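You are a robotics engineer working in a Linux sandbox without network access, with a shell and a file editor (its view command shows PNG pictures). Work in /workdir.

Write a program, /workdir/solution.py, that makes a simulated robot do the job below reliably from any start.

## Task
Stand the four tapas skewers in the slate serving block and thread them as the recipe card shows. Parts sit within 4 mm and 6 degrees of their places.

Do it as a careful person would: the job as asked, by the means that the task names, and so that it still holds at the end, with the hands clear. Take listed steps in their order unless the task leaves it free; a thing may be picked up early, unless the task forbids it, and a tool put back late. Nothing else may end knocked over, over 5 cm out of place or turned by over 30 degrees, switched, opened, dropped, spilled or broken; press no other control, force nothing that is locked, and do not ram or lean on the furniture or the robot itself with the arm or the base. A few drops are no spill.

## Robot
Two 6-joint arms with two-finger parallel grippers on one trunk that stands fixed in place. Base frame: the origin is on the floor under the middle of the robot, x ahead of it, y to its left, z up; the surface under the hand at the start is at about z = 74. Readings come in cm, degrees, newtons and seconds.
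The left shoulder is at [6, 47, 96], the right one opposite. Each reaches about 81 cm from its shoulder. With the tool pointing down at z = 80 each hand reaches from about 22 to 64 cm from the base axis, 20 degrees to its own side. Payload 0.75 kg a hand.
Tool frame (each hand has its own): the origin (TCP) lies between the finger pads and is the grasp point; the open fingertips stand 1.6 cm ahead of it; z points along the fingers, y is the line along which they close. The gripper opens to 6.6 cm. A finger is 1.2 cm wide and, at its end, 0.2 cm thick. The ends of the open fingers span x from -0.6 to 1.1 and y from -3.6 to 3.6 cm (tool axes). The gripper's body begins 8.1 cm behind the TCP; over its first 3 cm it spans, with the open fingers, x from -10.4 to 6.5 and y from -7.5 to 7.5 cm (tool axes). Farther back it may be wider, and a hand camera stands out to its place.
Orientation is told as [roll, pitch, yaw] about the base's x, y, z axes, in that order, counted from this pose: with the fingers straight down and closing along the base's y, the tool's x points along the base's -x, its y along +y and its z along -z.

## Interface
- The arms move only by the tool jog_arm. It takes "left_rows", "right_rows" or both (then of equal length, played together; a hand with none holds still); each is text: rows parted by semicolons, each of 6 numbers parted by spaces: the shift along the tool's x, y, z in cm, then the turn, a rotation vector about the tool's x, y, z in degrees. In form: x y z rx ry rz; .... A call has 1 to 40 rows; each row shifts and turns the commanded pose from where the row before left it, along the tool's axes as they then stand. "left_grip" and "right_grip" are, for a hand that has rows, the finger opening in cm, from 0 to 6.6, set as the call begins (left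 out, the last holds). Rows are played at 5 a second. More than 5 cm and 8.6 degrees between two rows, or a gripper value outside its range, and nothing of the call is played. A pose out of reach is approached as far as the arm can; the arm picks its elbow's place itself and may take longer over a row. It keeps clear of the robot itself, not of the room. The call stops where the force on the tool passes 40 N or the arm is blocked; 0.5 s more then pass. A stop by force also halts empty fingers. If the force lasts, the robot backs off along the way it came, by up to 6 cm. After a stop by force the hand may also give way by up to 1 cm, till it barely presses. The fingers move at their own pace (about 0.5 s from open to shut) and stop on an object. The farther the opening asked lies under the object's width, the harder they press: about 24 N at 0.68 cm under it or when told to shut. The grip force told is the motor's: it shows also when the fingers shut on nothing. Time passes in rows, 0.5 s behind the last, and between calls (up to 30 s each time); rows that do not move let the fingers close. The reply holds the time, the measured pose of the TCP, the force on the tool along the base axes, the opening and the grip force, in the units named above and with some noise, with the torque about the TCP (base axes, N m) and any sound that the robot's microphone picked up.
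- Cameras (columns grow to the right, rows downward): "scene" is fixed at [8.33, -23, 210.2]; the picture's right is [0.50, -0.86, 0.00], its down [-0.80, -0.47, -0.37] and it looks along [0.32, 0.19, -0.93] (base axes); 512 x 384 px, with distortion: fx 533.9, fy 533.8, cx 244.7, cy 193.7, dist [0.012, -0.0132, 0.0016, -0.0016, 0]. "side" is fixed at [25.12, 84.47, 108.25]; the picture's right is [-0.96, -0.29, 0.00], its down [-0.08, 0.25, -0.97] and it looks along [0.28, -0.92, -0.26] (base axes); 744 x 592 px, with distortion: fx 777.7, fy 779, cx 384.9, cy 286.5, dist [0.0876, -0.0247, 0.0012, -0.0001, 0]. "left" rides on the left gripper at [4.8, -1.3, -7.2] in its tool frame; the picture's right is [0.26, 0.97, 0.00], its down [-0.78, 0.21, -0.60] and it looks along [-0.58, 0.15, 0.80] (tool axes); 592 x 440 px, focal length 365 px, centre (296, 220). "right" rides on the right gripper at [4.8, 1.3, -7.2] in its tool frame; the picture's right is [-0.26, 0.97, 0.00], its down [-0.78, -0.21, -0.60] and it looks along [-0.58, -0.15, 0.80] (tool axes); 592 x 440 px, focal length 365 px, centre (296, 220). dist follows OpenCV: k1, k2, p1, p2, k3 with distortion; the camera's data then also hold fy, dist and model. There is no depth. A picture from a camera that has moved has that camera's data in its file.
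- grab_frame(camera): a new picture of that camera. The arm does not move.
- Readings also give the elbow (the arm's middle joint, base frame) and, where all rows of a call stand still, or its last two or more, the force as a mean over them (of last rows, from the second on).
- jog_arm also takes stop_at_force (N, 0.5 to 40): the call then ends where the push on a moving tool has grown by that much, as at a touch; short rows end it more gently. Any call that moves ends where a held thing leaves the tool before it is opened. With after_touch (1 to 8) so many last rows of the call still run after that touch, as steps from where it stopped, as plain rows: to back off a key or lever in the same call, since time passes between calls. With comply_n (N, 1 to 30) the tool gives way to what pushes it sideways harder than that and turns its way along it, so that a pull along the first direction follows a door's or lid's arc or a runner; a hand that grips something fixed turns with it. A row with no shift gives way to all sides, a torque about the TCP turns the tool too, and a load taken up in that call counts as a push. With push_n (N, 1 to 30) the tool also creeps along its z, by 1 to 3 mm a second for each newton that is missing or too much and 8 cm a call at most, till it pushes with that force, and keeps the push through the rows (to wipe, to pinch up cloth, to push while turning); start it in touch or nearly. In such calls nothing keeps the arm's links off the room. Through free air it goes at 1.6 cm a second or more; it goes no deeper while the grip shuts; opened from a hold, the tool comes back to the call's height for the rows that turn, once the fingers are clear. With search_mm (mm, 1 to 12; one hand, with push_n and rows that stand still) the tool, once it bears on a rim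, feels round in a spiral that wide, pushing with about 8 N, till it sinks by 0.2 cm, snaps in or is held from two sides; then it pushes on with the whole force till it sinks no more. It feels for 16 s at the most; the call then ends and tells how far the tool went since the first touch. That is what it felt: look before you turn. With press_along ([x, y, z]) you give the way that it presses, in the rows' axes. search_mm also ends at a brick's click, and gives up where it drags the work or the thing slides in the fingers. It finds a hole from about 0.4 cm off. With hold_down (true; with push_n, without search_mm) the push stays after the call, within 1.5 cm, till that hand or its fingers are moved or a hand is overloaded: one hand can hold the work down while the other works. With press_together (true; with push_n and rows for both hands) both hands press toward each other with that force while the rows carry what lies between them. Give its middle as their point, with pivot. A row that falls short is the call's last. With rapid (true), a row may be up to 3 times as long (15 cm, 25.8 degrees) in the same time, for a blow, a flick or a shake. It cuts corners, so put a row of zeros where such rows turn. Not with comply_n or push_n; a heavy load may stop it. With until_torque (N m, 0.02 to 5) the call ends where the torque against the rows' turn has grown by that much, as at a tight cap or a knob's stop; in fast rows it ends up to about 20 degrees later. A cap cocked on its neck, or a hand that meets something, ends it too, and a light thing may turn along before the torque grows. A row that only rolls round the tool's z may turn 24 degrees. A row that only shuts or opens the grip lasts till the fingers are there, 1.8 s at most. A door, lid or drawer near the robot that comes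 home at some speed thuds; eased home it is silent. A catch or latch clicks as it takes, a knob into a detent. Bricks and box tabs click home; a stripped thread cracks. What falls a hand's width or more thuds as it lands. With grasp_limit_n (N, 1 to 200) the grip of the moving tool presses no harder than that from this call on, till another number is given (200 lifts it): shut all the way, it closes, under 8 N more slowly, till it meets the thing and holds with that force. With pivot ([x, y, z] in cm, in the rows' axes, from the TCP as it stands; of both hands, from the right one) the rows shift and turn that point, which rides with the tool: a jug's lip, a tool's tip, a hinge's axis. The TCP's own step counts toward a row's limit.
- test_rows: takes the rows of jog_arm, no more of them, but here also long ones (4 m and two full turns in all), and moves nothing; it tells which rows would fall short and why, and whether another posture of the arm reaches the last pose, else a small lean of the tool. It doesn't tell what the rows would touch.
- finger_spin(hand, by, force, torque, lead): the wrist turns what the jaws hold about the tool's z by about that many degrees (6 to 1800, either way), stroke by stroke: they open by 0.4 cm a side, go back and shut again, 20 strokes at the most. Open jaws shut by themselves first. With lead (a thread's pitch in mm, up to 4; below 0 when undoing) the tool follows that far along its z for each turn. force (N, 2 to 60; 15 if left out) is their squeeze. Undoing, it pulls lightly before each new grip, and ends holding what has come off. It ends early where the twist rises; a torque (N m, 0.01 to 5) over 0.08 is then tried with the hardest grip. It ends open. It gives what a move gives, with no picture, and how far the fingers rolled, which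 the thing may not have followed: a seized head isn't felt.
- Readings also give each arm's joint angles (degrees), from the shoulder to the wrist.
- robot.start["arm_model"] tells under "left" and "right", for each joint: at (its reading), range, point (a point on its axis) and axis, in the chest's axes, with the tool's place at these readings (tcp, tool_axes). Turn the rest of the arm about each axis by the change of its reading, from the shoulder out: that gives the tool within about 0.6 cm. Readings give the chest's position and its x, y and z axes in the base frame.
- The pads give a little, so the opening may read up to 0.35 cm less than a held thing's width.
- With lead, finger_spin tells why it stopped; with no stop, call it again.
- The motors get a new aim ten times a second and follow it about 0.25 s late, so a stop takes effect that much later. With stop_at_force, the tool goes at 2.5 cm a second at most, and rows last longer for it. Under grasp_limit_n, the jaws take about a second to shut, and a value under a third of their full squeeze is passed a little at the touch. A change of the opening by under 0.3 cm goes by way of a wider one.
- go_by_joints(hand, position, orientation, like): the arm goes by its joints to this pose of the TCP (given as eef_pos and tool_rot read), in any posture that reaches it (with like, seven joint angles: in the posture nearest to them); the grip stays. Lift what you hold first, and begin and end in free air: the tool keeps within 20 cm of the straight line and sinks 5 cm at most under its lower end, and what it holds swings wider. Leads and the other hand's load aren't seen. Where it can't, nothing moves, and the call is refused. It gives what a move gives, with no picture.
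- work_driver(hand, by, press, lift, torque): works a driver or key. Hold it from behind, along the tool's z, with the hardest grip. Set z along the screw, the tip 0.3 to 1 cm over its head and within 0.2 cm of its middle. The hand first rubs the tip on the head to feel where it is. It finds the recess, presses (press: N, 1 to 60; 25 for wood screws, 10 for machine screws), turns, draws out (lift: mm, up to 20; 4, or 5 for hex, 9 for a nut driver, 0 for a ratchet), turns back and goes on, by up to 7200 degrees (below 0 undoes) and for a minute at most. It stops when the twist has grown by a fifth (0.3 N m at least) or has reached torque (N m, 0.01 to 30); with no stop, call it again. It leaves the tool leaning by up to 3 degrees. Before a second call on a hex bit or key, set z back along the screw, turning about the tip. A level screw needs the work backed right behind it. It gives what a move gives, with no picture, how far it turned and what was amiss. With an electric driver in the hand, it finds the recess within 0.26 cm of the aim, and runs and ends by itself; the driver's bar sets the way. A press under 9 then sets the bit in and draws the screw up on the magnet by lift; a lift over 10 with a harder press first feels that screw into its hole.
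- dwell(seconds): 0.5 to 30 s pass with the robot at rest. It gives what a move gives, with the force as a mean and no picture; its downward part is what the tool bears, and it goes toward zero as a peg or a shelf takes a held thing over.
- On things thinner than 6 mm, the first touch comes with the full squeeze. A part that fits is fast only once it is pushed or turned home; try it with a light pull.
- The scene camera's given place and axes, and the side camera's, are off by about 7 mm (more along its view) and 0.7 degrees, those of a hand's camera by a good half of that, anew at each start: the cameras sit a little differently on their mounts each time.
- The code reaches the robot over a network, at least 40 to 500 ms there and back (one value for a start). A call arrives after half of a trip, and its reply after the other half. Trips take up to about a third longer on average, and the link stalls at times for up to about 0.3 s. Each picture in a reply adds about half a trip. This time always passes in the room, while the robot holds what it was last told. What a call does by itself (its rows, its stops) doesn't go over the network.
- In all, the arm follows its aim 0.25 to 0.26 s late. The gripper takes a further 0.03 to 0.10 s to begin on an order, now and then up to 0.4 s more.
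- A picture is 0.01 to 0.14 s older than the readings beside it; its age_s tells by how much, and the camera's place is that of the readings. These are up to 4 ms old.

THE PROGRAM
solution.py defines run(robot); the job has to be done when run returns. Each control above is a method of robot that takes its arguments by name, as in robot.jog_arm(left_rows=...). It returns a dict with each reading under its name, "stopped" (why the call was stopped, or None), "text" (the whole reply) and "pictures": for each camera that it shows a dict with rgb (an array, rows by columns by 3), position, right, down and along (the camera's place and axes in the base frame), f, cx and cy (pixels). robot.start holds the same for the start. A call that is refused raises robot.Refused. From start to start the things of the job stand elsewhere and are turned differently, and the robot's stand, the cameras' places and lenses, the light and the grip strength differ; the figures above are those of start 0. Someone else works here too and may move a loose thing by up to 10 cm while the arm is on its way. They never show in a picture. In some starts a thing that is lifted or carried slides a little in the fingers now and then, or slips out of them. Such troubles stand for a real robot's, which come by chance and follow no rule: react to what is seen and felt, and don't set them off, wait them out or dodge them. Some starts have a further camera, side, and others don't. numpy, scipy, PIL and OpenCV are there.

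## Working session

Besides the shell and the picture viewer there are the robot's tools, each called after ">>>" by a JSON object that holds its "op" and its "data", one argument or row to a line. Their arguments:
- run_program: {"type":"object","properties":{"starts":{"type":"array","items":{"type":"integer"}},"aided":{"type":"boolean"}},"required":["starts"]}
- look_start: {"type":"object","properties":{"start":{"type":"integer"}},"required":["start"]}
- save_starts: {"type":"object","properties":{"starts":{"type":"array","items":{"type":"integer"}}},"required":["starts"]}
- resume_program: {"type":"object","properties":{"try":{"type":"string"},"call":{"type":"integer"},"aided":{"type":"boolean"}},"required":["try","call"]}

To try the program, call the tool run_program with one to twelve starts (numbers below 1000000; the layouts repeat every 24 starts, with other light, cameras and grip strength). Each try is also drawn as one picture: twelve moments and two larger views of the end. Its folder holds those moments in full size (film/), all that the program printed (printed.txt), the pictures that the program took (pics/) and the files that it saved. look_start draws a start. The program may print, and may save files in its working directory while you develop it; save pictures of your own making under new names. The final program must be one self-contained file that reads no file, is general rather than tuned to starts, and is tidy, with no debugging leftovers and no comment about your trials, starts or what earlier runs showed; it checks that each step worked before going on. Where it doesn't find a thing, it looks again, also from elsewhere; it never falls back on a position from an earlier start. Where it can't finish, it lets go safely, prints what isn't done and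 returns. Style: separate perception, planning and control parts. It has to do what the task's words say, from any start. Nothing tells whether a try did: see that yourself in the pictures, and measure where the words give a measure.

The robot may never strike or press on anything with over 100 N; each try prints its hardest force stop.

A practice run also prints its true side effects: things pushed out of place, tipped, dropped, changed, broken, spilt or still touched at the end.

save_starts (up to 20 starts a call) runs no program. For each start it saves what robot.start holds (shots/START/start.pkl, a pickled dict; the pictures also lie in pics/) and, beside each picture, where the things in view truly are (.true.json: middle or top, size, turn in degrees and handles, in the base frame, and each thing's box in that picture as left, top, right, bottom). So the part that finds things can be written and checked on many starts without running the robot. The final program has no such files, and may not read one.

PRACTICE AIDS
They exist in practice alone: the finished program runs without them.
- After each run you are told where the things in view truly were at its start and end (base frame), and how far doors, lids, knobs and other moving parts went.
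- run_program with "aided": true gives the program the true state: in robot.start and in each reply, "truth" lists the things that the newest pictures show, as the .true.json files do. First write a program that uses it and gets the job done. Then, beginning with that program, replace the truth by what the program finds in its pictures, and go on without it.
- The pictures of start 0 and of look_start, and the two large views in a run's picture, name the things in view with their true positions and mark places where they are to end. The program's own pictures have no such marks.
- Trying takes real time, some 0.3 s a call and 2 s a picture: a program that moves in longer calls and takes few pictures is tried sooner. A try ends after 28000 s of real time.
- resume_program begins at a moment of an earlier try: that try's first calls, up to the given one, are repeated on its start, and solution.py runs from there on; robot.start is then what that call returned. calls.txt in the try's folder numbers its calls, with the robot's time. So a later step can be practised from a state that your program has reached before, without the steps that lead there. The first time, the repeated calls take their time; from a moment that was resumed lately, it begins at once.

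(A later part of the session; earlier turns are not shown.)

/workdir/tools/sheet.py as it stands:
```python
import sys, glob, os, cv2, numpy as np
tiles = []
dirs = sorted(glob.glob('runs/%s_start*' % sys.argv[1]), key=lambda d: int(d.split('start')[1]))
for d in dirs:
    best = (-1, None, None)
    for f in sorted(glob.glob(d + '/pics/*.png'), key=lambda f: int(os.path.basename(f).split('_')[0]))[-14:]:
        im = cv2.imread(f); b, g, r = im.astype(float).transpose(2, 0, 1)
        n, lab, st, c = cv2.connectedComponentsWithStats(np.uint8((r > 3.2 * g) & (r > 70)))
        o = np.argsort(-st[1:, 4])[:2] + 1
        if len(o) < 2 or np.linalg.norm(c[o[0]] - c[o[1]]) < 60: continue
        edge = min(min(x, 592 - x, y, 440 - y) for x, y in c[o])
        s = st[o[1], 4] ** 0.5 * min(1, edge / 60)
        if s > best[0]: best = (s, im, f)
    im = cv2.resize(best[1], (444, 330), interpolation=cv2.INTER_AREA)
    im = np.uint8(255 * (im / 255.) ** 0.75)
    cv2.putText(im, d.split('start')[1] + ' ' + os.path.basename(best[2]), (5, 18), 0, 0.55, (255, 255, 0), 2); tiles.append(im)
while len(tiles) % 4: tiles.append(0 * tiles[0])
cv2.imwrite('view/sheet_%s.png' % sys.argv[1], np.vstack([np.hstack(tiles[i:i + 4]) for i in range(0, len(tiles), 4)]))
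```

>>> {"op": "run_program", "data": {
  "starts": [144000,144001,144002,144003,144004,144005,144006,144007,144008,144009,144010,144015]
}}

```text
start 144000: the program ran to its end; ended at 1413 s after 730 calls; force stops 0; side effects: none; picture: runs/039_start144000/film.png
truly, at the start (base frame, cm): slate serving block middle [59.1, 4.5, 75.7], turned 114.0 degrees; tapas skewer middle [43.3, -16.9, 80.9], turned -94.0 degrees; chorizo slice middle [34.4, 7.6, 74.6], turned 29.0 degrees; manchego cube middle [61.0, 37.6, 75.0], turned -8.0 degrees; green olive middle [42.9, 35.8, 76.4], turned -137.0 degrees; tapas skewer middle [47.5, -17.3, 80.9], turned -94.0 degrees; gherkin chunk middle [63.8, -38.6, 74.9], turned -1.0 degrees; pearl onion middle [63.7, -16.0, 74.9], turned -155.0 degrees; cherry tomato middle [37.7, -28.6, 75.2], turned 135.0 degrees; tapas skewer middle [51.7, -17.6, 80.9], turned -94.0 degrees; chorizo slice middle [43.4, 13.9, 74.6], turned 120.0 degrees; manchego cube middle [66.3, 31.8, 75.0], turned 180.0 degrees; green olive middle [45.1, 1.2, 75.2], turned -32.0 degrees; tapas skewer middle [55.9, -17.9, 80.9], turned -94.0 degrees; gherkin chunk middle [52.7, -42.1, 74.9], turned 100.0 degrees; pearl onion middle [42.2, -3.2, 74.9], turned -115.0 degrees
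truly, at the end (base frame, cm): slate serving block middle [59.1, 4.5, 75.7], turned 114.0 degrees; tapas skewer middle [55.4, 12.7, 81.5], turned -15.0 degrees; chorizo slice middle [60.4, 1.9, 80.0], turned -48.0 degrees; manchego cube middle [60.3, 1.7, 81.7], turned 23.0 degrees; green olive middle [60.3, 1.7, 83.9], turned -61.0 degrees; tapas skewer middle [60.3, 1.8, 81.5], turned -170.0 degrees; gherkin chunk middle [62.7, -3.7, 80.3], turned -32.0 degrees; pearl onion middle [62.9, -3.7, 82.1], turned 177.0 degrees; cherry tomato middle [58.0, 7.3, 84.3], turned -92.0 degrees; tapas skewer middle [57.9, 7.3, 81.5], turned -150.0 degrees; chorizo slice middle [55.3, 12.6, 80.0], turned 145.0 degrees; manchego cube middle [55.5, 12.7, 81.7], turned 115.0 degrees; green olive middle [55.5, 12.7, 83.9], turned -53.0 degrees; tapas skewer middle [62.8, -3.7, 81.5], turned -175.0 degrees; gherkin chunk middle [57.9, 7.4, 80.3], turned 27.0 degrees; pearl onion middle [57.9, 7.4, 82.1], turned -120.0 degrees
The skewer did not go straight into place; trying again.
The skewer did not go straight into place; trying again.
The skewer did not go straight into place; trying again.
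Hole 1: done.
Hole 2: done.
Hole 3: done.
Hole 4: done.

start 144001: the program ran to its end; ended at 1432 s after 738 calls; force stops 0; side effects: none; picture: runs/039_start144001/film.png
truly, at the start (base frame, cm): slate serving block middle [58.9, -8.7, 75.7], turned 24.0 degrees; tapas skewer middle [45.7, -21.5, 80.9], turned -90.0 degrees; chorizo slice middle [62.1, 19.5, 75.5], turned 135.0 degrees; manchego cube middle [55.8, 18.8, 76.2], turned 154.0 degrees; green olive middle [63.7, 29.8, 75.2], turned -58.0 degrees; tapas skewer middle [49.9, -21.5, 80.9], turned -90.0 degrees; gherkin chunk middle [39.7, -44.3, 74.9], turned -160.0 degrees; pearl onion middle [37.5, -4.7, 74.9], turned -141.0 degrees; cherry tomato middle [37.8, -22.3, 75.2], turned 21.0 degrees; tapas skewer middle [54.1, -21.5, 80.9], turned -90.0 degrees; chorizo slice middle [41.2, 6.2, 74.6], turned 148.0 degrees; manchego cube middle [59.2, 13.1, 75.0], turned -157.0 degrees; green olive middle [43.9, 33.4, 75.2], turned 149.0 degrees; tapas skewer middle [58.3, -21.5, 80.9], turned -90.0 degrees; gherkin chunk middle [64.8, -41.8, 74.9], turned -18.0 degrees; pearl onion middle [50.7, -28.8, 76.1], turned -149.0 degrees
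truly, at the end (base frame, cm): slate serving block middle [58.8, -8.7, 75.7], turned 24.0 degrees; tapas skewer middle [56.1, -9.9, 81.5], turned -15.0 degrees; chorizo slice middle [56.2, -9.9, 80.0], turned 83.0 degrees; manchego cube middle [67.0, -5.1, 81.7], turned 112.0 degrees; green olive middle [67.1, -5.1, 83.9], turned 145.0 degrees; tapas skewer middle [50.6, -12.4, 81.5], turned -12.0 degrees; gherkin chunk middle [50.5, -12.4, 80.3], turned -41.0 degrees; pearl onion middle [61.5, -7.6, 82.1], turned 99.0 degrees; cherry tomato middle [50.5, -12.4, 84.3], turned 36.0 degrees; tapas skewer middle [67.1, -5.1, 81.5], turned -154.0 degrees; chorizo slice middle [67.0, -5.1, 80.0], turned 172.0 degrees; manchego cube middle [56.0, -10.0, 81.7], turned -156.0 degrees; green olive middle [56.1, -10.0, 83.9], turned -2.0 degrees; tapas skewer middle [61.6, -7.5, 81.5], turned -138.0 degrees; gherkin chunk middle [61.5, -7.6, 80.3], turned 46.0 degrees; pearl onion middle [50.5, -12.4, 82.1], turned -147.0 degrees
The skewer did not go straight into place; trying again.
The skewer did not go straight into place; trying again.
Setback: the manchego has moved.
Hole 1: done.
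Hole 2: done.
Hole 3: done.
Hole 4: done.

start 144002: the program ran to its end; ended at 1426 s after 740 calls; force stops 0; side effects: none; picture: runs/039_start144002/film.png
truly, at the start (base frame, cm): slate serving block middle [58.5, 9.9, 75.7], turned 172.0 degrees; tapas skewer middle [38.8, -3.8, 80.9], turned -111.0 degrees; chorizo slice middle [66.2, 34.5, 75.8], turned 119.0 degrees; manchego cube middle [73.5, 38.4, 75.0], turned -153.0 degrees; green olive middle [40.8, 26.8, 75.2], turned -42.0 degrees; tapas skewer middle [42.7, -5.3, 80.9], turned -111.0 degrees; gherkin chunk middle [40.4, -28.4, 74.9], turned 162.0 degrees; pearl onion middle [62.8, -29.5, 74.9], turned -80.0 degrees; cherry tomato middle [50.7, -27.9, 75.2], turned 107.0 degrees; tapas skewer middle [46.6, -6.7, 80.9], turned -111.0 degrees; chorizo slice middle [55.6, 18.9, 74.6], turned 90.0 degrees; manchego cube middle [50.5, 38.2, 75.0], turned 118.0 degrees; green olive middle [46.0, 48.2, 75.2], turned -163.0 degrees; tapas skewer middle [50.6, -8.2, 80.9], turned -111.0 degrees; gherkin chunk middle [64.3, -10.6, 74.9], turned -107.0 degrees; pearl onion middle [51.0, -18.4, 76.1], turned -33.0 degrees
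truly, at the end (base frame, cm): slate serving block middle [58.5, 9.9, 75.7], turned 172.0 degrees; tapas skewer middle [55.5, 10.3, 81.5], turned -154.0 degrees; chorizo slice middle [61.4, 9.4, 80.0], turned 28.0 degrees; manchego cube middle [61.4, 9.5, 81.7], turned 173.0 degrees; green olive middle [49.6, 11.3, 83.9], turned -70.0 degrees; tapas skewer middle [61.4, 9.4, 81.5], turned -39.0 degrees; gherkin chunk middle [67.4, 8.7, 80.3], turned -32.0 degrees; pearl onion middle [67.4, 8.5, 82.1], turned 96.0 degrees; cherry tomato middle [67.4, 8.7, 84.3], turned -143.0 degrees; tapas skewer middle [67.4, 8.6, 81.5], turned -60.0 degrees; chorizo slice middle [49.5, 11.3, 80.0], turned 60.0 degrees; manchego cube middle [49.6, 11.4, 81.7], turned 172.0 degrees; green olive middle [61.3, 9.5, 83.9], turned -31.0 degrees; tapas skewer middle [49.6, 11.3, 81.5], turned -174.0 degrees; gherkin chunk middle [55.6, 10.3, 80.3], turned -8.0 degrees; pearl onion middle [55.6, 10.4, 82.1], turned 54.0 degrees
Hole 1: done.
Hole 2: done.
Hole 3: done.
Hole 4: done.

start 144003: the program ran to its end; ended at 1354 s after 741 calls; force stops 0; side effects: none; picture: runs/039_start144003/film.png
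truly, at the start (base frame, cm): slate serving block middle [34.3, 6.5, 75.7], turned -92.0 degrees; tapas skewer middle [44.9, -14.0, 80.9], turned -93.0 degrees; chorizo slice middle [50.2, 12.0, 74.6], turned 98.0 degrees; manchego cube middle [68.2, 29.0, 75.0], turned 42.0 degrees; green olive middle [39.0, 35.6, 75.2], turned 167.0 degrees; tapas skewer middle [49.0, -14.3, 80.9], turned -93.0 degrees; gherkin chunk middle [39.5, -18.0, 74.9], turned 169.0 degrees; pearl onion middle [44.4, 5.5, 74.9], turned -53.0 degrees; cherry tomato middle [58.7, -0.7, 75.2], turned 3.0 degrees; tapas skewer middle [53.2, -14.5, 80.9], turned -93.0 degrees; chorizo slice middle [61.0, 26.5, 75.8], turned -115.0 degrees; manchego cube middle [59.3, 41.7, 75.0], turned -10.0 degrees; green olive middle [55.8, 19.9, 75.2], turned 102.0 degrees; tapas skewer middle [57.4, -14.7, 80.9], turned -93.0 degrees; gherkin chunk middle [44.7, -38.6, 74.9], turned 113.0 degrees; pearl onion middle [66.7, -27.6, 74.9], turned -14.0 degrees
truly, at the end (base frame, cm): slate serving block middle [34.3, 6.5, 75.7], turned -92.0 degrees; tapas skewer middle [34.2, 3.5, 81.5], turned -145.0 degrees; chorizo slice middle [34.3, 3.4, 80.0], turned 143.0 degrees; manchego cube middle [34.2, 3.4, 81.7], turned 89.0 degrees; green olive middle [34.6, 15.6, 83.9], turned 104.0 degrees; tapas skewer middle [34.0, -2.5, 81.5], turned -66.0 degrees; gherkin chunk middle [34.1, -2.5, 80.3], turned -175.0 degrees; pearl onion middle [34.4, 9.4, 82.1], turned -65.0 degrees; cherry tomato middle [34.1, -2.4, 84.3], turned -57.0 degrees; tapas skewer middle [34.6, 15.5, 81.5], turned -96.0 degrees; chorizo slice middle [34.6, 15.6, 80.0], turned -25.0 degrees; manchego cube middle [34.6, 15.6, 81.7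], turned -2.0 degrees; green olive middle [34.3, 3.4, 83.9], turned 72.0 degrees; tapas skewer middle [34.4, 9.4, 81.5], turned -137.0 degrees; gherkin chunk middle [34.3, 9.5, 80.3], turned 87.0 degrees; pearl onion middle [34.0, -2.4, 82.1], turned -5.0 degrees
The skewer did not go straight into place; trying again.
The gherkin did not go straight into place; trying again.
The gherkin did not go straight into place; trying again.
The gherkin did not go straight into place; trying again.
The gherkin did not go straight into place; trying again.
Hole 1: done.
Hole 2: done.
Hole 3: done.
Hole 4: done.

start 144004: the program ran to its end; ended at 1361 s after 680 calls; force stops 0; side effects: none; picture: runs/039_start144004/film.png
truly, at the start (base frame, cm): slate serving block middle [53.7, 4.2, 75.7], turned -92.0 degrees; tapas skewer middle [38.0, -15.2, 80.9], turned -105.0 degrees; chorizo slice middle [72.5, 24.5, 74.6], turned -74.0 degrees; manchego cube middle [56.6, 23.1, 75.0], turned 145.0 degrees; green olive middle [63.8, 28.3, 75.2], turned -114.0 degrees; tapas skewer middle [42.1, -16.3, 80.9], turned -105.0 degrees; gherkin chunk middle [41.7, -37.0, 74.9], turned -22.0 degrees; pearl onion middle [40.3, -25.3, 74.9], turned -154.0 degrees; cherry tomato middle [61.9, -9.5, 75.2], turned 159.0 degrees; tapas skewer middle [46.1, -17.4, 80.9], turned -105.0 degrees; chorizo slice middle [41.4, -2.6, 74.6], turned -56.0 degrees; manchego cube middle [43.7, 12.8, 75.0], turned -78.0 degrees; green olive middle [37.1, 2.3, 75.2], turned -164.0 degrees; tapas skewer middle [50.2, -18.5, 80.9], turned -105.0 degrees; gherkin chunk middle [44.4, -7.9, 74.9], turned 96.0 degrees; pearl onion middle [66.5, -28.7, 74.9], turned -42.0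 degrees
truly, at the end (base frame, cm): slate serving block middle [53.7, 4.2, 75.7], turned -92.0 degrees; tapas skewer middle [54.0, 13.2, 81.5], turned -154.0 degrees; chorizo slice middle [53.4, 1.2, 80.0], turned -64.0 degrees; manchego cube middle [53.9, 13.2, 81.7], turned 177.0 degrees; green olive middle [53.5, 1.1, 83.9], turned -115.0 degrees; tapas skewer middle [53.7, 7.2, 81.5], turned -159.0 degrees; gherkin chunk middle [53.4, -4.7, 80.3], turned 156.0 degrees; pearl onion middle [53.6, 7.3, 82.1], turned 82.0 degrees; cherry tomato middle [53.8, 7.3, 84.3], turned 118.0 degrees; tapas skewer middle [53.5, 1.2, 81.5], turned -131.0 degrees; chorizo slice middle [54.0, 13.3, 80.0], turned -19.0 degrees; manchego cube middle [53.4, 1.3, 81.7], turned -92.0 degrees; green olive middle [53.9, 13.2, 83.9], turned -141.0 degrees; tapas skewer middle [53.4, -4.7, 81.5], turned -97.0 degrees; gherkin chunk middle [53.6, 7.2, 80.3], turned 130.0 degrees; pearl onion middle [53.4, -4.6, 82.1], turned -46.0 degrees
Hole 1: done.
Hole 2: done.
Hole 3: done.
Hole 4: done.

start 144005: the program ran to its end; ended at 1239 s after 701 calls; force stops 0; side effects: none; picture: runs/039_start144005/film.png
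truly, at the start (base frame, cm): slate serving block middle [52.3, 2.9, 75.7], turned 93.0 degrees; tapas skewer middle [45.8, -16.2, 80.9], turned -81.0 degrees; chorizo slice middle [36.1, 34.9, 74.6], turned 45.0 degrees; manchego cube middle [38.6, 9.4, 75.0], turned -92.0 degrees; green olive middle [53.1, 42.0, 75.2], turned -74.0 degrees; tapas skewer middle [49.9, -15.5, 80.9], turned -81.0 degrees; gherkin chunk middle [46.2, -40.2, 74.9], turned 100.0 degrees; pearl onion middle [40.4, -12.2, 74.9], turned 177.0 degrees; cherry tomato middle [36.5, -22.2, 75.2], turned 37.0 degrees; tapas skewer middle [54.1, -14.9, 80.9], turned -81.0 degrees; chorizo slice middle [43.0, 0.2, 74.6], turned 145.0 degrees; manchego cube middle [61.9, -2.5, 75.0], turned 4.0 degrees; green olive middle [36.9, 21.2, 75.2], turned 51.0 degrees; tapas skewer middle [58.2, -14.3, 80.9], turned -81.0 degrees; gherkin chunk middle [62.2, -40.8, 74.9], turned 136.0 degrees; pearl onion middle [59.3, -25.5, 76.1], turned 126.0 degrees
truly, at the end (base frame, cm): slate serving block middle [52.3, 2.9, 75.7], turned 93.0 degrees; tapas skewer middle [52.9, -6.1, 81.5], turned -53.0 degrees; chorizo slice middle [51.7, 11.9, 80.0], turned 101.0 degrees; manchego cube middle [51.8, 11.8, 81.7], turned -86.0 degrees; green olive middle [51.9, 11.8, 83.9], turned -139.0 degrees; tapas skewer middle [52.2, 5.9, 81.5], turned -141.0 degrees; gherkin chunk middle [52.8, -6.2, 80.3], turned -2.0 degrees; pearl onion middle [52.2, 5.9, 82.1], turned -139.0 degrees; cherry tomato middle [52.9, -6.1, 84.3], turned -126.0 degrees; tapas skewer middle [52.5, -0.1, 81.5], turned -137.0 degrees; chorizo slice middle [52.6, 0.0, 80.0], turned 87.0 degrees; manchego cube middle [52.6, 0.0, 81.7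], turned -177.0 degrees; green olive middle [52.5, -0.1, 83.9], turned 174.0 degrees; tapas skewer middle [51.8, 11.8, 81.5], turned -115.0 degrees; gherkin chunk middle [52.1, 5.9, 80.3], turned -117.0 degrees; pearl onion middle [53.0, -6.2, 82.1], turned 148.0 degrees
The skewer did not go straight into place; trying again.
The tomato did not go straight into place; trying again.
The tomato did not go straight into place; trying again.
Hole 1: done.
Hole 2: done.
Hole 3: done.
Hole 4: done.

start 144006: the program ran to its end; ended at 1437 s after 737 calls; force stops 0; side effects: none; picture: runs/039_start144006/film.png
truly, at the start (base frame, cm): slate serving block middle [39.6, -2.1, 75.7], turned -3.0 degrees; tapas skewer middle [47.7, -14.2, 80.9], turned -100.0 degrees; chorizo slice middle [64.3, 8.0, 74.6], turned 11.0 degrees; manchego cube middle [65.4, 43.8, 75.0], turned -173.0 degrees; green olive middle [49.5, 6.0, 75.2], turned 141.0 degrees; tapas skewer middle [51.9, -15.0, 80.9], turned -100.0 degrees; gherkin chunk middle [69.6, -17.4, 74.9], turned 71.0 degrees; pearl onion middle [68.8, -25.1, 74.9], turned 170.0 degrees; cherry tomato middle [58.2, 0.5, 75.2], turned 49.0 degrees; tapas skewer middle [56.0, -15.7, 80.9], turned -100.0 degrees; chorizo slice middle [38.5, 20.2, 74.6], turned -127.0 degrees; manchego cube middle [63.2, 19.3, 75.0], turned -2.0 degrees; green olive middle [44.4, 38.5, 75.2], turned -146.0 degrees; tapas skewer middle [60.1, -16.4, 80.9], turned -100.0 degrees; gherkin chunk middle [69.6, -35.9, 74.9], turned 138.0 degrees; pearl onion middle [51.1, -27.9, 76.1], turned 178.0 degrees
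truly, at the end (base frame, cm): slate serving block middle [39.6, -2.1, 75.7], turned -3.0 degrees; tapas skewer middle [30.6, -1.7, 81.5], turned -85.0 degrees; chorizo slice middle [42.7, -2.4, 80.0], turned -42.0 degrees; manchego cube middle [42.5, -2.3, 81.7], turned -3.0 degrees; green olive middle [42.6, -2.4, 83.9], turned 147.0 degrees; tapas skewer middle [36.6, -2.0, 81.5], turned -174.0 degrees; gherkin chunk middle [36.7, -2.1, 80.3], turned 148.0 degrees; pearl onion middle [48.5, -2.6, 82.1], turned -142.0 degrees; cherry tomato middle [48.5, -2.6, 84.3], turned 25.0 degrees; tapas skewer middle [42.6, -2.3, 81.5], turned -126.0 degrees; chorizo slice middle [30.6, -1.7, 80.0], turned -141.0 degrees; manchego cube middle [30.7, -1.7, 81.7], turned -93.0 degrees; green olive middle [30.6, -1.7, 83.9], turned 141.0 degrees; tapas skewer middle [48.6, -2.6, 81.5], turned -133.0 degrees; gherkin chunk middle [48.6, -2.6, 80.3], turned -163.0 degrees; pearl onion middle [36.6, -2.0, 82.1], turned 144.0 degrees
Setback: the right arm was stopped: stopped in row 13 (right hand): the held thing left the tool; the commanded pose is now the measured one.
The skewer did not go straight into place; trying again.
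Hole 1: done.
Hole 2: done.
Hole 3: done.
Hole 4: done.

start 144007: the program ran to its end; ended at 1176 s after 614 calls; force stops 0; side effects: none; picture: runs/039_start144007/film.png
truly, at the start (base frame, cm): slate serving block middle [44.1, -3.3, 75.7], turned -106.0 degrees; tapas skewer middle [47.3, -26.8, 80.9], turned -69.0 degrees; chorizo slice middle [60.4, 28.2, 74.6], turned 44.0 degrees; manchego cube middle [38.2, 15.3, 75.0], turned 14.0 degrees; green olive middle [43.7, 28.6, 75.2], turned -130.0 degrees; tapas skewer middle [51.3, -25.3, 80.9], turned -69.0 degrees; gherkin chunk middle [61.4, -9.7, 74.9], turned -33.0 degrees; pearl onion middle [67.7, -24.6, 74.9], turned -114.0 degrees; cherry tomato middle [55.6, -13.2, 75.2], turned 135.0 degrees; tapas skewer middle [55.2, -23.8, 80.9], turned -69.0 degrees; chorizo slice middle [60.5, -0.8, 74.6], turned -61.0 degrees; manchego cube middle [55.3, 9.1, 75.0], turned 158.0 degrees; green olive middle [65.5, 13.7, 75.2], turned 26.0 degrees; tapas skewer middle [59.1, -22.4, 80.9], turned -69.0 degrees; gherkin chunk middle [52.0, -50.1, 74.9], turned 117.0 degrees; pearl onion middle [63.2, -35.8, 74.9], turned 6.0 degrees
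truly, at the end (base frame, cm): slate serving block middle [44.1, -3.3, 75.7], turned -106.0 degrees; tapas skewer middle [45.0, -0.4, 81.5], turned -89.0 degrees; chorizo slice middle [46.6, 5.3, 80.0], turned 79.0 degrees; manchego cube middle [43.3, -6.1, 81.7], turned 165.0 degrees; green olive middle [46.6, 5.3, 83.9], turned -87.0 degrees; tapas skewer middle [46.6, 5.4, 81.5], turned -120.0 degrees; gherkin chunk middle [44.9, -0.4, 80.3], turned -71.0 degrees; pearl onion middle [45.0, -0.4, 82.1], turned -55.0 degrees; cherry tomato middle [41.6, -12.0, 84.3], turned 149.0 degrees; tapas skewer middle [41.7, -12.0, 81.5], turned -36.0 degrees; chorizo slice middle [43.3, -6.1, 80.0], turned -131.0 degrees; manchego cube middle [46.5, 5.5, 81.7], turned 164.0 degrees; green olive middle [43.4, -6.2, 83.9], turned 10.0 degrees; tapas skewer middle [43.3, -6.1, 81.5], turned -55.0 degrees; gherkin chunk middle [41.6, -12.0, 80.3], turned -160.0 degrees; pearl onion middle [41.7, -12.0, 82.1], turned 60.0 degrees
Hole 1: done.
Hole 2: done.
Hole 3: done.
Hole 4: done.

start 144008: the program ran to its end; ended at 1246 s after 710 calls; force stops 0; side effects: none; picture: runs/039_start144008/film.png
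truly, at the start (base frame, cm): slate serving block middle [36.3, -16.3, 75.7], turned -90.0 degrees; tapas skewer middle [47.4, -27.8, 80.9], turned -87.0 degrees; chorizo slice middle [32.3, 21.6, 74.6], turned 109.0 degrees; manchego cube middle [68.0, 14.7, 75.0], turned -54.0 degrees; green olive middle [62.9, 15.2, 75.2], turned -140.0 degrees; tapas skewer middle [51.6, -27.6, 80.9], turned -87.0 degrees; gherkin chunk middle [62.2, -8.1, 74.9], turned -35.0 degrees; pearl onion middle [36.2, -34.6, 74.9], turned -134.0 degrees; cherry tomato middle [47.1, -50.9, 75.2], turned -12.0 degrees; tapas skewer middle [55.8, -27.3, 80.9], turned -87.0 degrees; chorizo slice middle [44.1, 2.6, 74.6], turned -159.0 degrees; manchego cube middle [39.0, 27.0, 75.0], turned -40.0 degrees; green olive middle [52.2, 28.5, 75.2], turned 177.0 degrees; tapas skewer middle [60.0, -27.1, 80.9], turned -87.0 degrees; gherkin chunk middle [67.2, -18.8, 74.9], turned -17.0 degrees; pearl onion middle [43.5, -21.6, 74.9], turned 79.0 degrees
truly, at the end (base frame, cm): slate serving block middle [36.3, -16.3, 75.7], turned -90.0 degrees; tapas skewer middle [36.4, -7.3, 81.5], turned -120.0 degrees; chorizo slice middle [36.4, -7.4, 80.0], turned 17.0 degrees; manchego cube middle [36.3, -19.4, 81.7], turned 179.0 degrees; green olive middle [36.6, -7.3, 83.9], turned -177.0 degrees; tapas skewer middle [36.3, -25.3, 81.5], turned 180.0 degrees; gherkin chunk middle [36.2, -13.3, 80.3], turned 92.0 degrees; pearl onion middle [36.3, -25.3, 82.1], turned -165.0 degrees; cherry tomato middle [36.3, -25.3, 84.3], turned 26.0 degrees; tapas skewer middle [36.3, -13.2, 81.5], turned -41.0 degrees; chorizo slice middle [36.3, -19.3, 80.0], turned 160.0 degrees; manchego cube middle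 [36.5, -7.4, 81.7], turned -1.0 degrees; green olive middle [36.4, -19.3, 83.9], turned -151.0 degrees; tapas skewer middle [36.3, -19.3, 81.5], turned -15.0 degrees; gherkin chunk middle [36.2, -25.2, 80.3], turned 120.0 degrees; pearl onion middle [36.3, -13.3, 82.1], turned 97.0 degrees
The chorizo did not go straight into place; trying again.
Hole 1: done.
Hole 2: done.
Hole 3: done.
Hole 4: done.

start 144009: the program ran to its end; ended at 1279 s after 683 calls; force stops 0; side effects: none; picture: runs/039_start144009/film.png
truly, at the start (base frame, cm): slate serving block middle [46.2, 4.5, 75.7], turned -7.0 degrees; tapas skewer middle [56.5, -24.3, 80.9], turned -85.0 degrees; chorizo slice middle [59.1, -12.1, 74.6], turned 175.0 degrees; manchego cube middle [39.0, 20.4, 75.0], turned -69.0 degrees; green olive middle [44.7, 20.0, 76.4], turned -174.0 degrees; tapas skewer middle [60.7, -23.9, 80.9], turned -85.0 degrees; gherkin chunk middle [41.9, -13.1, 74.9], turned -91.0 degrees; pearl onion middle [51.4, -15.2, 74.9], turned -12.0 degrees; cherry tomato middle [59.9, -6.7, 75.2], turned 78.0 degrees; tapas skewer middle [64.9, -23.6, 80.9], turned -85.0 degrees; chorizo slice middle [39.5, 30.5, 74.6], turned 70.0 degrees; manchego cube middle [45.0, -4.3, 75.0], turned -132.0 degrees; green olive middle [65.0, 27.3, 75.2], turned 140.0 degrees; tapas skewer middle [69.1, -23.2, 80.9], turned -85.0 degrees; gherkin chunk middle [39.3, -20.9, 74.9], turned 4.0 degrees; pearl onion middle [35.8, -32.7, 74.9], turned -111.0 degrees
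truly, at the end (base frame, cm): slate serving block middle [46.2, 4.5, 75.7], turned -7.0 degrees; tapas skewer middle [43.1, 4.9, 81.5], turned -76.0 degrees; chorizo slice middle [37.4, 5.5, 80.0], turned 131.0 degrees; manchego cube middle [49.1, 4.1, 81.7], turned 83.0 degrees; green olive middle [37.4, 5.5, 83.9], turned -147.0 degrees; tapas skewer middle [37.3, 5.5, 81.5], turned -54.0 degrees; gherkin chunk middle [43.2, 4.8, 80.3], turned -38.0 degrees; pearl onion middle [43.1, 4.9, 82.1], turned -10.0 degrees; cherry tomato middle [55.1, 3.6, 84.3], turned 122.0 degrees; tapas skewer middle [49.1, 4.2, 81.5], turned -138.0 degrees; chorizo slice middle [49.1, 4.3, 80.0], turned -106.0 degrees; manchego cube middle [37.3, 5.4, 81.7], turned -97.0 degrees; green olive middle [49.3, 4.2, 83.9], turned 141.0 degrees; tapas skewer middle [55.1, 3.5, 81.5], turned -88.0 degrees; gherkin chunk middle [55.2, 3.5, 80.3], turned 150.0 degrees; pearl onion middle [55.2, 3.5, 82.1], turned 92.0 degrees
Setback: the chorizo has moved.
Hole 1: done.
Hole 2: done.
Hole 3: done.
Hole 4: done.

start 144010: the program ran to its end; ended at 1447 s after 686 calls; force stops 0; side effects: none; picture: runs/039_start144010/film.png
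truly, at the start (base frame, cm): slate serving block middle [43.0, -1.4, 75.7], turned -143.0 degrees; tapas skewer middle [42.6, -21.8, 80.9], turned -71.0 degrees; chorizo slice middle [45.1, 17.1, 75.8], turned -58.0 degrees; manchego cube middle [60.7, 28.4, 75.0], turned -29.0 degrees; green olive middle [34.0, 17.6, 76.4], turned 134.0 degrees; tapas skewer middle [46.5, -20.5, 80.9], turned -71.0 degrees; gherkin chunk middle [62.5, -13.8, 74.9], turned -153.0 degrees; pearl onion middle [66.9, -25.5, 74.9], turned -64.0 degrees; cherry tomato middle [63.9, -35.0, 75.2], turned -28.0 degrees; tapas skewer middle [50.5, -19.1, 80.9], turned -71.0 degrees; chorizo slice middle [64.0, -5.5, 74.6], turned 142.0 degrees; manchego cube middle [68.1, 8.7, 75.0], turned 124.0 degrees; green olive middle [57.1, 17.8, 75.0], turned -76.0 degrees; tapas skewer middle [54.5, -17.8, 80.9], turned -71.0 degrees; gherkin chunk middle [55.0, -37.4, 76.1], turned 168.0 degrees; pearl onion middle [43.7, -49.8, 74.9], turned -147.0 degrees
truly, at the end (base frame, cm): slate serving block middle [43.0, -1.4, 75.7], turned -143.0 degrees; tapas skewer middle [45.4, 0.4, 81.5], turned -7.0 degrees; chorizo slice middle [50.3, 4.0, 80.0], turned -55.0 degrees; manchego cube middle [50.1, 4.0, 81.7], turned -53.0 degrees; green olive middle [40.6, -3.1, 83.9], turned 94.0 degrees; tapas skewer middle [35.9, -6.9, 81.5], turned -55.0 degrees; gherkin chunk middle [45.3, 0.4, 80.3], turned -78.0 degrees; pearl onion middle [45.3, 0.5, 82.1], turned -32.0 degrees; cherry tomato middle [45.3, 0.4, 84.3], turned 13.0 degrees; tapas skewer middle [50.2, 4.0, 81.5], turned -117.0 degrees; chorizo slice middle [40.6, -3.3, 80.0], turned -131.0 degrees; manchego cube middle [40.7, -3.2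, 81.7], turned 37.0 degrees; green olive middle [50.3, 4.0, 83.9], turned 22.0 degrees; tapas skewer middle [40.6, -3.2, 81.5], turned -147.0 degrees; gherkin chunk middle [35.8, -6.8, 80.3], turned -118.0 degrees; pearl onion middle [35.8, -6.8, 82.1], turned 179.0 degrees
Hole 1: done.
Hole 2: done.
Hole 3: done.
Hole 4: done.

start 144015: the program ran to its end; ended at 1598 s after 843 calls; force stops 0; side effects: none; picture: runs/039_start144015/film.png
truly, at the start (base frame, cm): slate serving block middle [59.1, 7.8, 75.7], turned -44.0 degrees; tapas skewer middle [53.7, -11.3, 80.9], turned -84.0 degrees; chorizo slice middle [38.7, 11.7, 74.6], turned -142.0 degrees; manchego cube middle [48.9, 46.9, 75.0], turned -5.0 degrees; green olive middle [62.7, 23.6, 75.2], turned 116.0 degrees; tapas skewer middle [57.8, -10.8, 80.9], turned -84.0 degrees; gherkin chunk middle [62.0, -36.9, 74.9], turned -58.0 degrees; pearl onion middle [64.2, -30.1, 74.9], turned 36.0 degrees; cherry tomato middle [36.6, -10.0, 75.2], turned -44.0 degrees; tapas skewer middle [62.0, -10.4, 80.9], turned -84.0 degrees; chorizo slice middle [35.0, 25.0, 74.6], turned 3.0 degrees; manchego cube middle [56.7, 45.5, 75.0], turned -30.0 degrees; green olive middle [36.4, 33.0, 75.2], turned 82.0 degrees; tapas skewer middle [66.2, -9.9, 80.9], turned -84.0 degrees; gherkin chunk middle [37.7, -33.4, 74.9], turned -46.0 degrees; pearl onion middle [43.3, -24.9, 76.1], turned 48.0 degrees
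truly, at the end (base frame, cm): slate serving block middle [59.1, 7.8, 75.7], turned -44.0 degrees; tapas skewer middle [52.7, 14.1, 81.5], turned -149.0 degrees; chorizo slice middle [52.7, 14.0, 80.0], turned -126.0 degrees; manchego cube middle [52.6, 14.1, 81.7], turned -45.0 degrees; green olive middle [61.3, 5.6, 83.9], turned 133.0 degrees; tapas skewer middle [65.6, 1.5, 81.5], turned 163.0 degrees; gherkin chunk middle [56.9, 9.8, 80.3], turned 28.0 degrees; pearl onion middle [56.9, 9.9, 82.1], turned 64.0 degrees; cherry tomato middle [65.5, 1.6, 84.3], turned 15.0 degrees; tapas skewer middle [61.3, 5.7, 81.5], turned -167.0 degrees; chorizo slice middle [61.4, 5.7, 80.0], turned -119.0 degrees; manchego cube middle [61.2, 5.8, 81.7], turned -134.0 degrees; green olive middle [52.6, 14.1, 83.9], turned 19.0 degrees; tapas skewer middle [57.0, 9.9, 81.5], turned -130.0 degrees; gherkin chunk middle [65.5, 1.5, 80.3], turned 98.0 degrees; pearl onion middle [65.6, 1.5, 82.1], turned 146.0 degrees
Setback: the gherkin has moved.
Hole 1: done.
Hole 2: done.
Hole 3: done.
Hole 4: done.
```

```bash
cd /workdir && cat > tools/end039.txt <<'EOF'
144000 59.1 4.5 114;s 55.4 12.7 81.5;c 60.4 1.9 80;m 60.3 1.7 81.7 23;v 60.3 1.7 83.9;s 60.3 1.8 81.5;g 62.7 -3.7 80.3;o 62.9 -3.7 82.1;t 58.0 7.3 84.3;s 57.9 7.3 81.5;c 55.3 12.6 80;m 55.5 12.7 81.7 115;v 55.5 12.7 83.9;s 62.8 -3.7 81.5;g 57.9 7.4 80.3;o 57.9 7.4 82.1
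144001 58.8 -8.7 24;s 56.1 -9.9 81.5;c 56.2 -9.9 80;m 67.0 -5.1 81.7 112;v 67.1 -5.1 83.9;s 50.6 -12.4 81.5;g 50.5 -12.4 80.3;o 61.5 -7.6 82.1;t 50.5 -12.4 84.3;s 67.1 -5.1 81.5;c 67.0 -5.1 80;m 56.0 -10.0 81.7 -156;v 56.1 -10.0 83.9;s 61.6 -7.5 81.5;g 61.5 -7.6 80.3;o 50.5 -12.4 82.1
144002 58.5 9.9 172;s 55.5 10.3 81.5;c 61.4 9.4 80;m 61.4 9.5 81.7 173;v 49.6 11.3 83.9;s 61.4 9.4 81.5;g 67.4 8.7 80.3;o 67.4 8.5 82.1;t 67.4 8.7 84.3;s 67.4 8.6 81.5;c 49.5 11.3 80;m 49.6 11.4 81.7 172;v 61.3 9.5 83.9;s 49.6 11.3 81.5;g 55.6 10.3 80.3;o 55.6 10.4 82.1
144003 34.3 6.5 -92;s 34.2 3.5 81.5;c 34.3 3.4 80;m 34.2 3.4 81.7 89;v 34.6 15.6 83.9;s 34.0 -2.5 81.5;g 34.1 -2.5 80.3;o 34.4 9.4 82.1;t 34.1 -2.4 84.3;s 34.6 15.5 81.5;c 34.6 15.6 80;m 34.6 15.6 81.7 -2;v 34.3 3.4 83.9;s 34.4 9.4 81.5;g 34.3 9.5 80.3;o 34.0 -2.4 82.1
144004 53.7 4.2 -92;s 54.0 13.2 81.5;c 53.4 1.2 80;m 53.9 13.2 81.7 177;v 53.5 1.1 83.9;s 53.7 7.2 81.5;g 53.4 -4.7 80.3;o 53.6 7.3 82.1;t 53.8 7.3 84.3;s 53.5 1.2 81.5;c 54.0 13.3 80;m 53.4 1.3 81.7 -92;v 53.9 13.2 83.9;s 53.4 -4.7 81.5;g 53.6 7.2 80.3;o 53.4 -4.6 82.1
144005 52.3 2.9 93;s 52.9 -6.1 81.5;c 51.7 11.9 80;m 51.8 11.8 81.7 -86;v 51.9 11.8 83.9;s 52.2 5.9 81.5;g 52.8 -6.2 80.3;o 52.2 5.9 82.1;t 52.9 -6.1 84.3;s 52.5 -0.1 81.5;c 52.6 0.0 80;m 52.6 0.0 81.7 -177;v 52.5 -0.1 83.9;s 51.8 11.8 81.5;g 52.1 5.9 80.3;o 53.0 -6.2 82.1
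144006 39.6 -2.1 -3;s 30.6 -1.7 81.5;c 42.7 -2.4 80;m 42.5 -2.3 81.7 -3;v 42.6 -2.4 83.9;s 36.6 -2.0 81.5;g 36.7 -2.1 80.3;o 48.5 -2.6 82.1;t 48.5 -2.6 84.3;s 42.6 -2.3 81.5;c 30.6 -1.7 80;m 30.7 -1.7 81.7 -93;v 30.6 -1.7 83.9;s 48.6 -2.6 81.5;g 48.6 -2.6 80.3;o 36.6 -2.0 82.1
144007 44.1 -3.3 -106;s 45.0 -0.4 81.5;c 46.6 5.3 80;m 43.3 -6.1 81.7 165;v 46.6 5.3 83.9;s 46.6 5.4 81.5;g 44.9 -0.4 80.3;o 45.0 -0.4 82.1;t 41.6 -12.0 84.3;s 41.7 -12.0 81.5;c 43.3 -6.1 80;m 46.5 5.5 81.7 164;v 43.4 -6.2 83.9;s 43.3 -6.1 81.5;g 41.6 -12.0 80.3;o 41.7 -12.0 82.1
144008 36.3 -16.3 -90;s 36.4 -7.3 81.5;c 36.4 -7.4 80;m 36.3 -19.4 81.7 179;v 36.6 -7.3 83.9;s 36.3 -25.3 81.5;g 36.2 -13.3 80.3;o 36.3 -25.3 82.1;t 36.3 -25.3 84.3;s 36.3 -13.2 81.5;c 36.3 -19.3 80;m 36.5 -7.4 81.7 -1;v 36.4 -19.3 83.9;s 36.3 -19.3 81.5;g 36.2 -25.2 80.3;o 36.3 -13.3 82.1
144009 46.2 4.5 -7;s 43.1 4.9 81.5;c 37.4 5.5 80;m 49.1 4.1 81.7 83;v 37.4 5.5 83.9;s 37.3 5.5 81.5;g 43.2 4.8 80.3;o 43.1 4.9 82.1;t 55.1 3.6 84.3;s 49.1 4.2 81.5;c 49.1 4.3 80;m 37.3 5.4 81.7 -97;v 49.3 4.2 83.9;s 55.1 3.5 81.5;g 55.2 3.5 80.3;o 55.2 3.5 82.1
144010 43.0 -1.4 -143;s 45.4 0.4 81.5;c 50.3 4.0 80;m 50.1 4.0 81.7 -53;v 40.6 -3.1 83.9;s 35.9 -6.9 81.5;g 45.3 0.4 80.3;o 45.3 0.5 82.1;t 45.3 0.4 84.3;s 50.2 4.0 81.5;c 40.6 -3.3 80;m 40.7 -3.2 81.7 37;v 50.3 4.0 83.9;s 40.6 -3.2 81.5;g 35.8 -6.8 80.3;o 35.8 -6.8 82.1
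144015 59.1 7.8 -44;s 52.7 14.1 81.5;c 52.7 14.0 80;m 52.6 14.1 81.7 -45;v 61.3 5.6 83.9;s 65.6 1.5 81.5;g 56.9 9.8 80.3;o 56.9 9.9 82.1;t 65.5 1.6 84.3;s 61.3 5.7 81.5;c 61.4 5.7 80;m 61.2 5.8 81.7 -134;v 52.6 14.1 83.9;s 57.0 9.9 81.5;g 65.5 1.5 80.3;o 65.6 1.5 82.1
EOF
cat tools/measure.py; python3 tools/measure.py tools/end039.txt; python3 tools/sheet.py 039; ls -la view/sheet_039.png
```

```text
import sys, numpy as np
# start: block x y yaw ; then kind x y z [yaw for cubes]
H = dict(s=81.5, c=80.0, m=81.7, v=83.9, g=80.3, o=82.1, t=84.3)
for line in open(sys.argv[1]):
    head, *parts = line.strip().split(';')
    st, bx, by, yaw = head.split(); u = np.array([np.cos(np.radians(float(yaw))), np.sin(np.radians(float(yaw)))])
    if u[1] > 0: u = -u
    holes = np.array([float(bx), float(by)]) + np.outer([-9, -3, 3, 9], u)
    worst = wy = 0; stacks = [[] for _ in range(4)]
    for p in parts:
        k, *v = p.split(); v = list(map(float, v)); d = np.linalg.norm(holes - v[:2], axis=1); h = d.argmin()
        worst = max(worst, np.hypot(d[h], v[2] - H[k])); stacks[h].append((v[2] if k != 's' else 0, k))
        if k == 'm': wy = max(wy, abs((v[3] - float(yaw) + 45) % 90 - 45))
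    print(st, 'worst %.1f mm, cube %.0f deg' % (worst * 10, wy), [''.join(k for _, k in sorted(s)) for s in stacks])
144000 worst 1.9 mm, cube 1 deg ['scmv', 'sgot', 'scmv', 'sgo']
144001 worst 1.4 mm, cube 2 deg ['scmv', 'sgo', 'scmv', 'sgot']
144002 worst 2.5 mm, cube 1 deg ['scmv', 'sgo', 'scmv', 'sgot']
144003 worst 1.5 mm, cube 1 deg ['scmv', 'sgo', 'scmv', 'sgot']
144004 worst 2.3 mm, cube 1 deg ['scmv', 'sgot', 'scmv', 'sgo']
144005 worst 2.6 mm, cube 1 deg ['scmv', 'sgo', 'scmv', 'sgot']
144006 worst 1.8 mm, cube 0 deg ['scmv', 'sgo', 'scmv', 'sgot']
144007 worst 1.7 mm, cube 1 deg ['scmv', 'sgo', 'scmv', 'sgot']
144008 worst 3.0 mm, cube 1 deg ['scmv', 'sgo', 'scmv', 'sgot']
144009 worst 2.0 mm, cube 0 deg ['scmv', 'sgo', 'scmv', 'sgot']
144010 worst 1.3 mm, cube 0 deg ['scmv', 'sgot', 'scmv', 'sgo']
144015 worst 1.4 mm, cube 1 deg ['scmv', 'sgo', 'scmv', 'sgot']
-rw-r--r-- 1 agent agent 2179291 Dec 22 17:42 view/sheet_039.png
```

View /workdir/view/sheet_039.png

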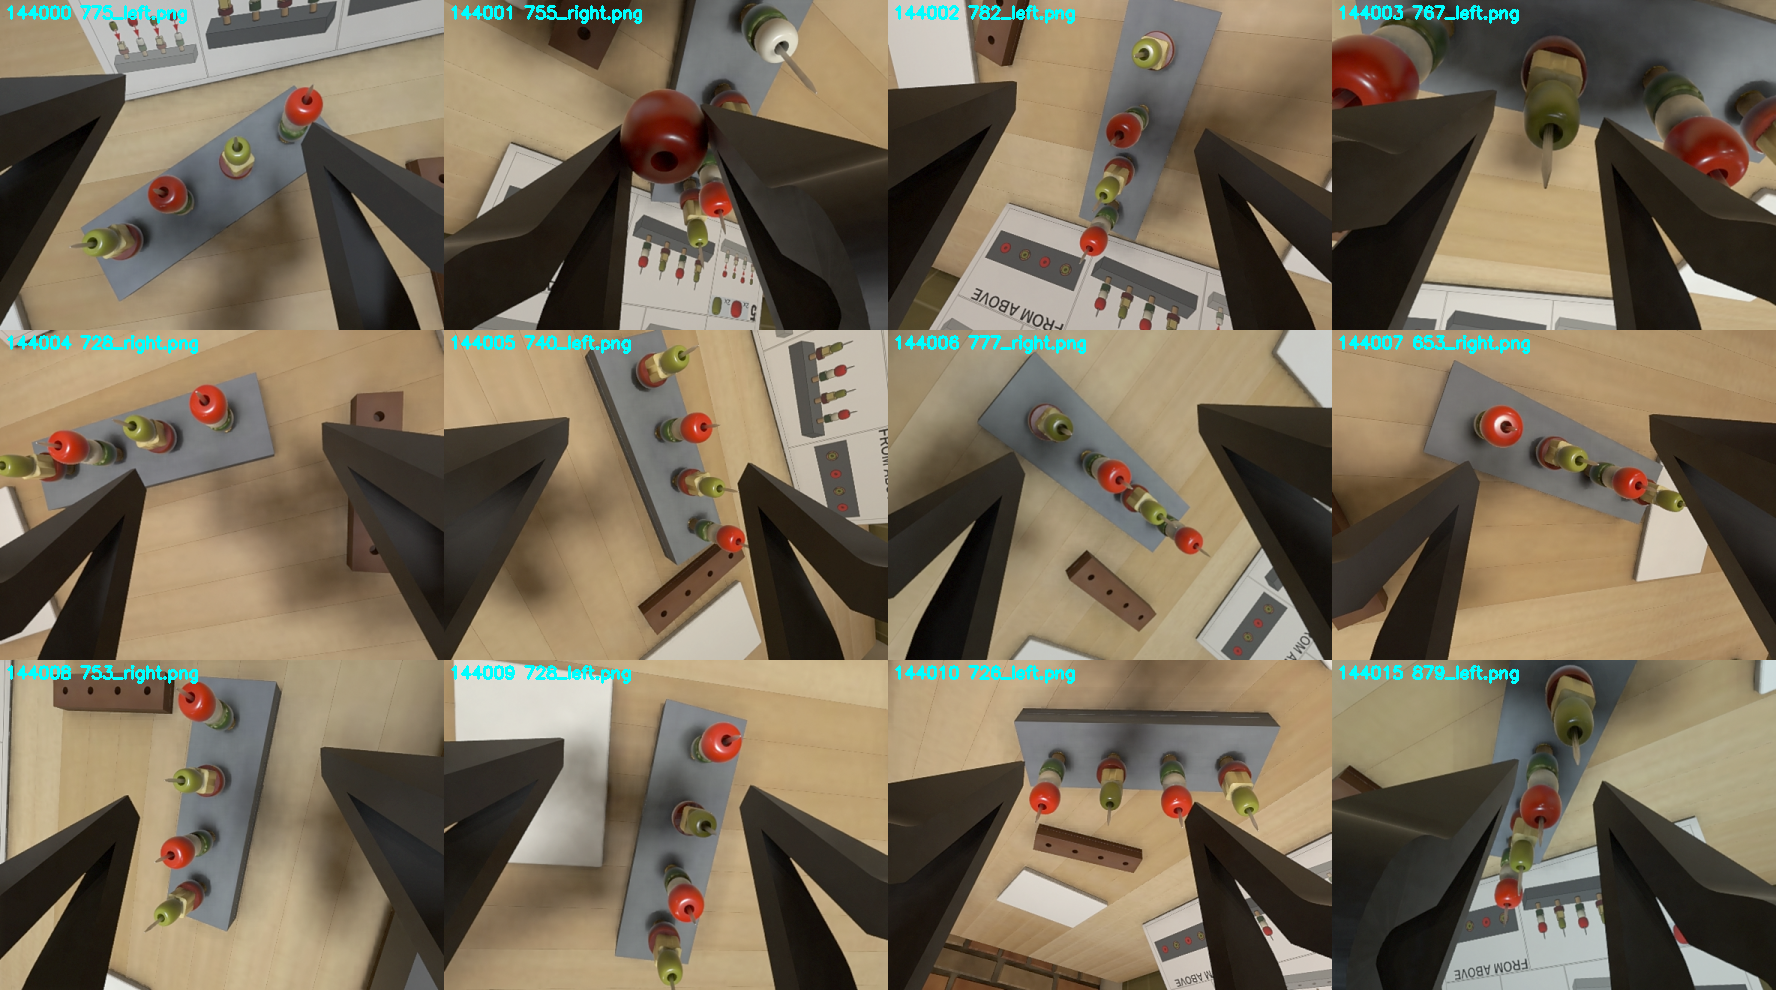

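```bash
cd /workdir && cat tools/sheet.py; ls runs/039_start144000 runs/039_start144000/film; ls runs/039_start144000/pics | tail -8; cat tools/cleanlib.py | head -60
```

```text
import sys, glob, os, cv2, numpy as np
tiles = []
dirs = sorted(glob.glob('runs/%s_start*' % sys.argv[1]), key=lambda d: int(d.split('start')[1]))
for d in dirs:
    best = (-1, None, None)
    for f in sorted(glob.glob(d + '/pics/*.png'), key=lambda f: int(os.path.basename(f).split('_')[0]))[-14:]:
        im = cv2.imread(f); b, g, r = im.astype(float).transpose(2, 0, 1)
        n, lab, st, c = cv2.connectedComponentsWithStats(np.uint8((r > 3.2 * g) & (r > 70)))
        o = np.argsort(-st[1:, 4])[:2] + 1
        if len(o) < 2 or np.linalg.norm(c[o[0]] - c[o[1]]) < 60: continue
        edge = min(min(x, 592 - x, y, 440 - y) for x, y in c[o])
        s = st[o[1], 4] ** 0.5 * min(1, edge / 60)
        if s > best[0]: best = (s, im, f)
    im = cv2.resize(best[1], (444, 330), interpolation=cv2.INTER_AREA)
    im = np.uint8(255 * (im / 255.) ** 0.75)
    cv2.putText(im, d.split('start')[1] + ' ' + os.path.basename(best[2]), (5, 18), 0, 0.55, (255, 255, 0), 2); tiles.append(im)
while len(tiles) % 4: tiles.append(0 * tiles[0])
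cv2.imwrite('view/sheet_%s.png' % sys.argv[1], np.vstack([np.hstack(tiles[i:i + 4]) for i in range(0, len(tiles), 4)]))
runs/039_start144000:
calls.txt
film
film.png
pics
printed.txt
solution.py

runs/039_start144000/film:
00_0s.png
01_34s.png
02_83s.png
03_143s.png
04_231s.png
05_340s.png
06_475s.png
07_651s.png
08_850s.png
09_1048s.png
10_1238s.png
11_1413s.png
775_left.json
775_left.png
778_right.json
778_right.png
780_right.json
780_right.png
782_right.json
782_right.png
from runlib import *
class Clean:
    """a run of the clean build, from its saved pictures"""
    def __init__(s,run,st=None):
        s.run='/workdir/runs/'+run; st=start(0 if st is None else st)
        s.files={int(f.split('/')[-1].split('_')[0]):f for f in glob.glob(s.run+'/pics/*.png') if '/000_' not in f}
        s.mount={h:inverse(pose_from_reading(st[h+'_eef_pos'],st[h+'_tool_rot']))@camera_pose(st['pictures'][h]) for h in HANDS}
        s.cal={h:Calibration(h,s.mount[h],View(s.pic(s.run+f'/pics/000_{h}.png'))) for h in HANDS}
    def pic(s,f): return dict(json.load(open(f[:-3]+'json')),rgb=cv2.imread(f)[...,::-1])
    def cam(s,k): return s.files[k][:-4].split('_')[-1]
    def keys(s,a,b): return sorted(k for k in s.files if a<=k<=b)
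    def view(s,k):
        h=s.cam(k); p=s.pic(s.files[k])
        if h=='scene':
            v=View(p); v.screens=[x for h in HANDS for x in arm_bodies(h,backward(h,PARKED[h]),6.6)]; v.wood=table_tone([v]); return v
        v=s.cal[h].view(p,backward(h,camera_pose(p)@inverse(s.mount[h])),6.6); v.k=k; v.hand=h
        o=[x for x in HANDS if x!=h][0]; v.screens+=arm_bodies(o,backward(o,PARKED[o]),6.6)
        return v
    def views(s,a,b): return [s.view(k) for k in s.keys(a,b)]
    def set_up(s):
        K=s.keys(0,9999); t=first_impression([s.view(K[0])],0); V=[s.view(k) for k in K[1:17]]
        print('calibrated',calibrate(s.cal,t.block,{h:[v for v in V if v.hand==h] for h in HANDS}))
        if t.block.pose[1,0]>0: t.block.pose=t.block.pose@frame(rotation=about(2,np.pi))
        return t,V
def tell(t):
    for x in t.things(): print('  ',x.name,place(x.pose).round(1),'tilt %.0f'%np.degrees(tilt_of(x.pose)),'unsure'*(x in t.unsure))
    print('missing',t.missing())
```

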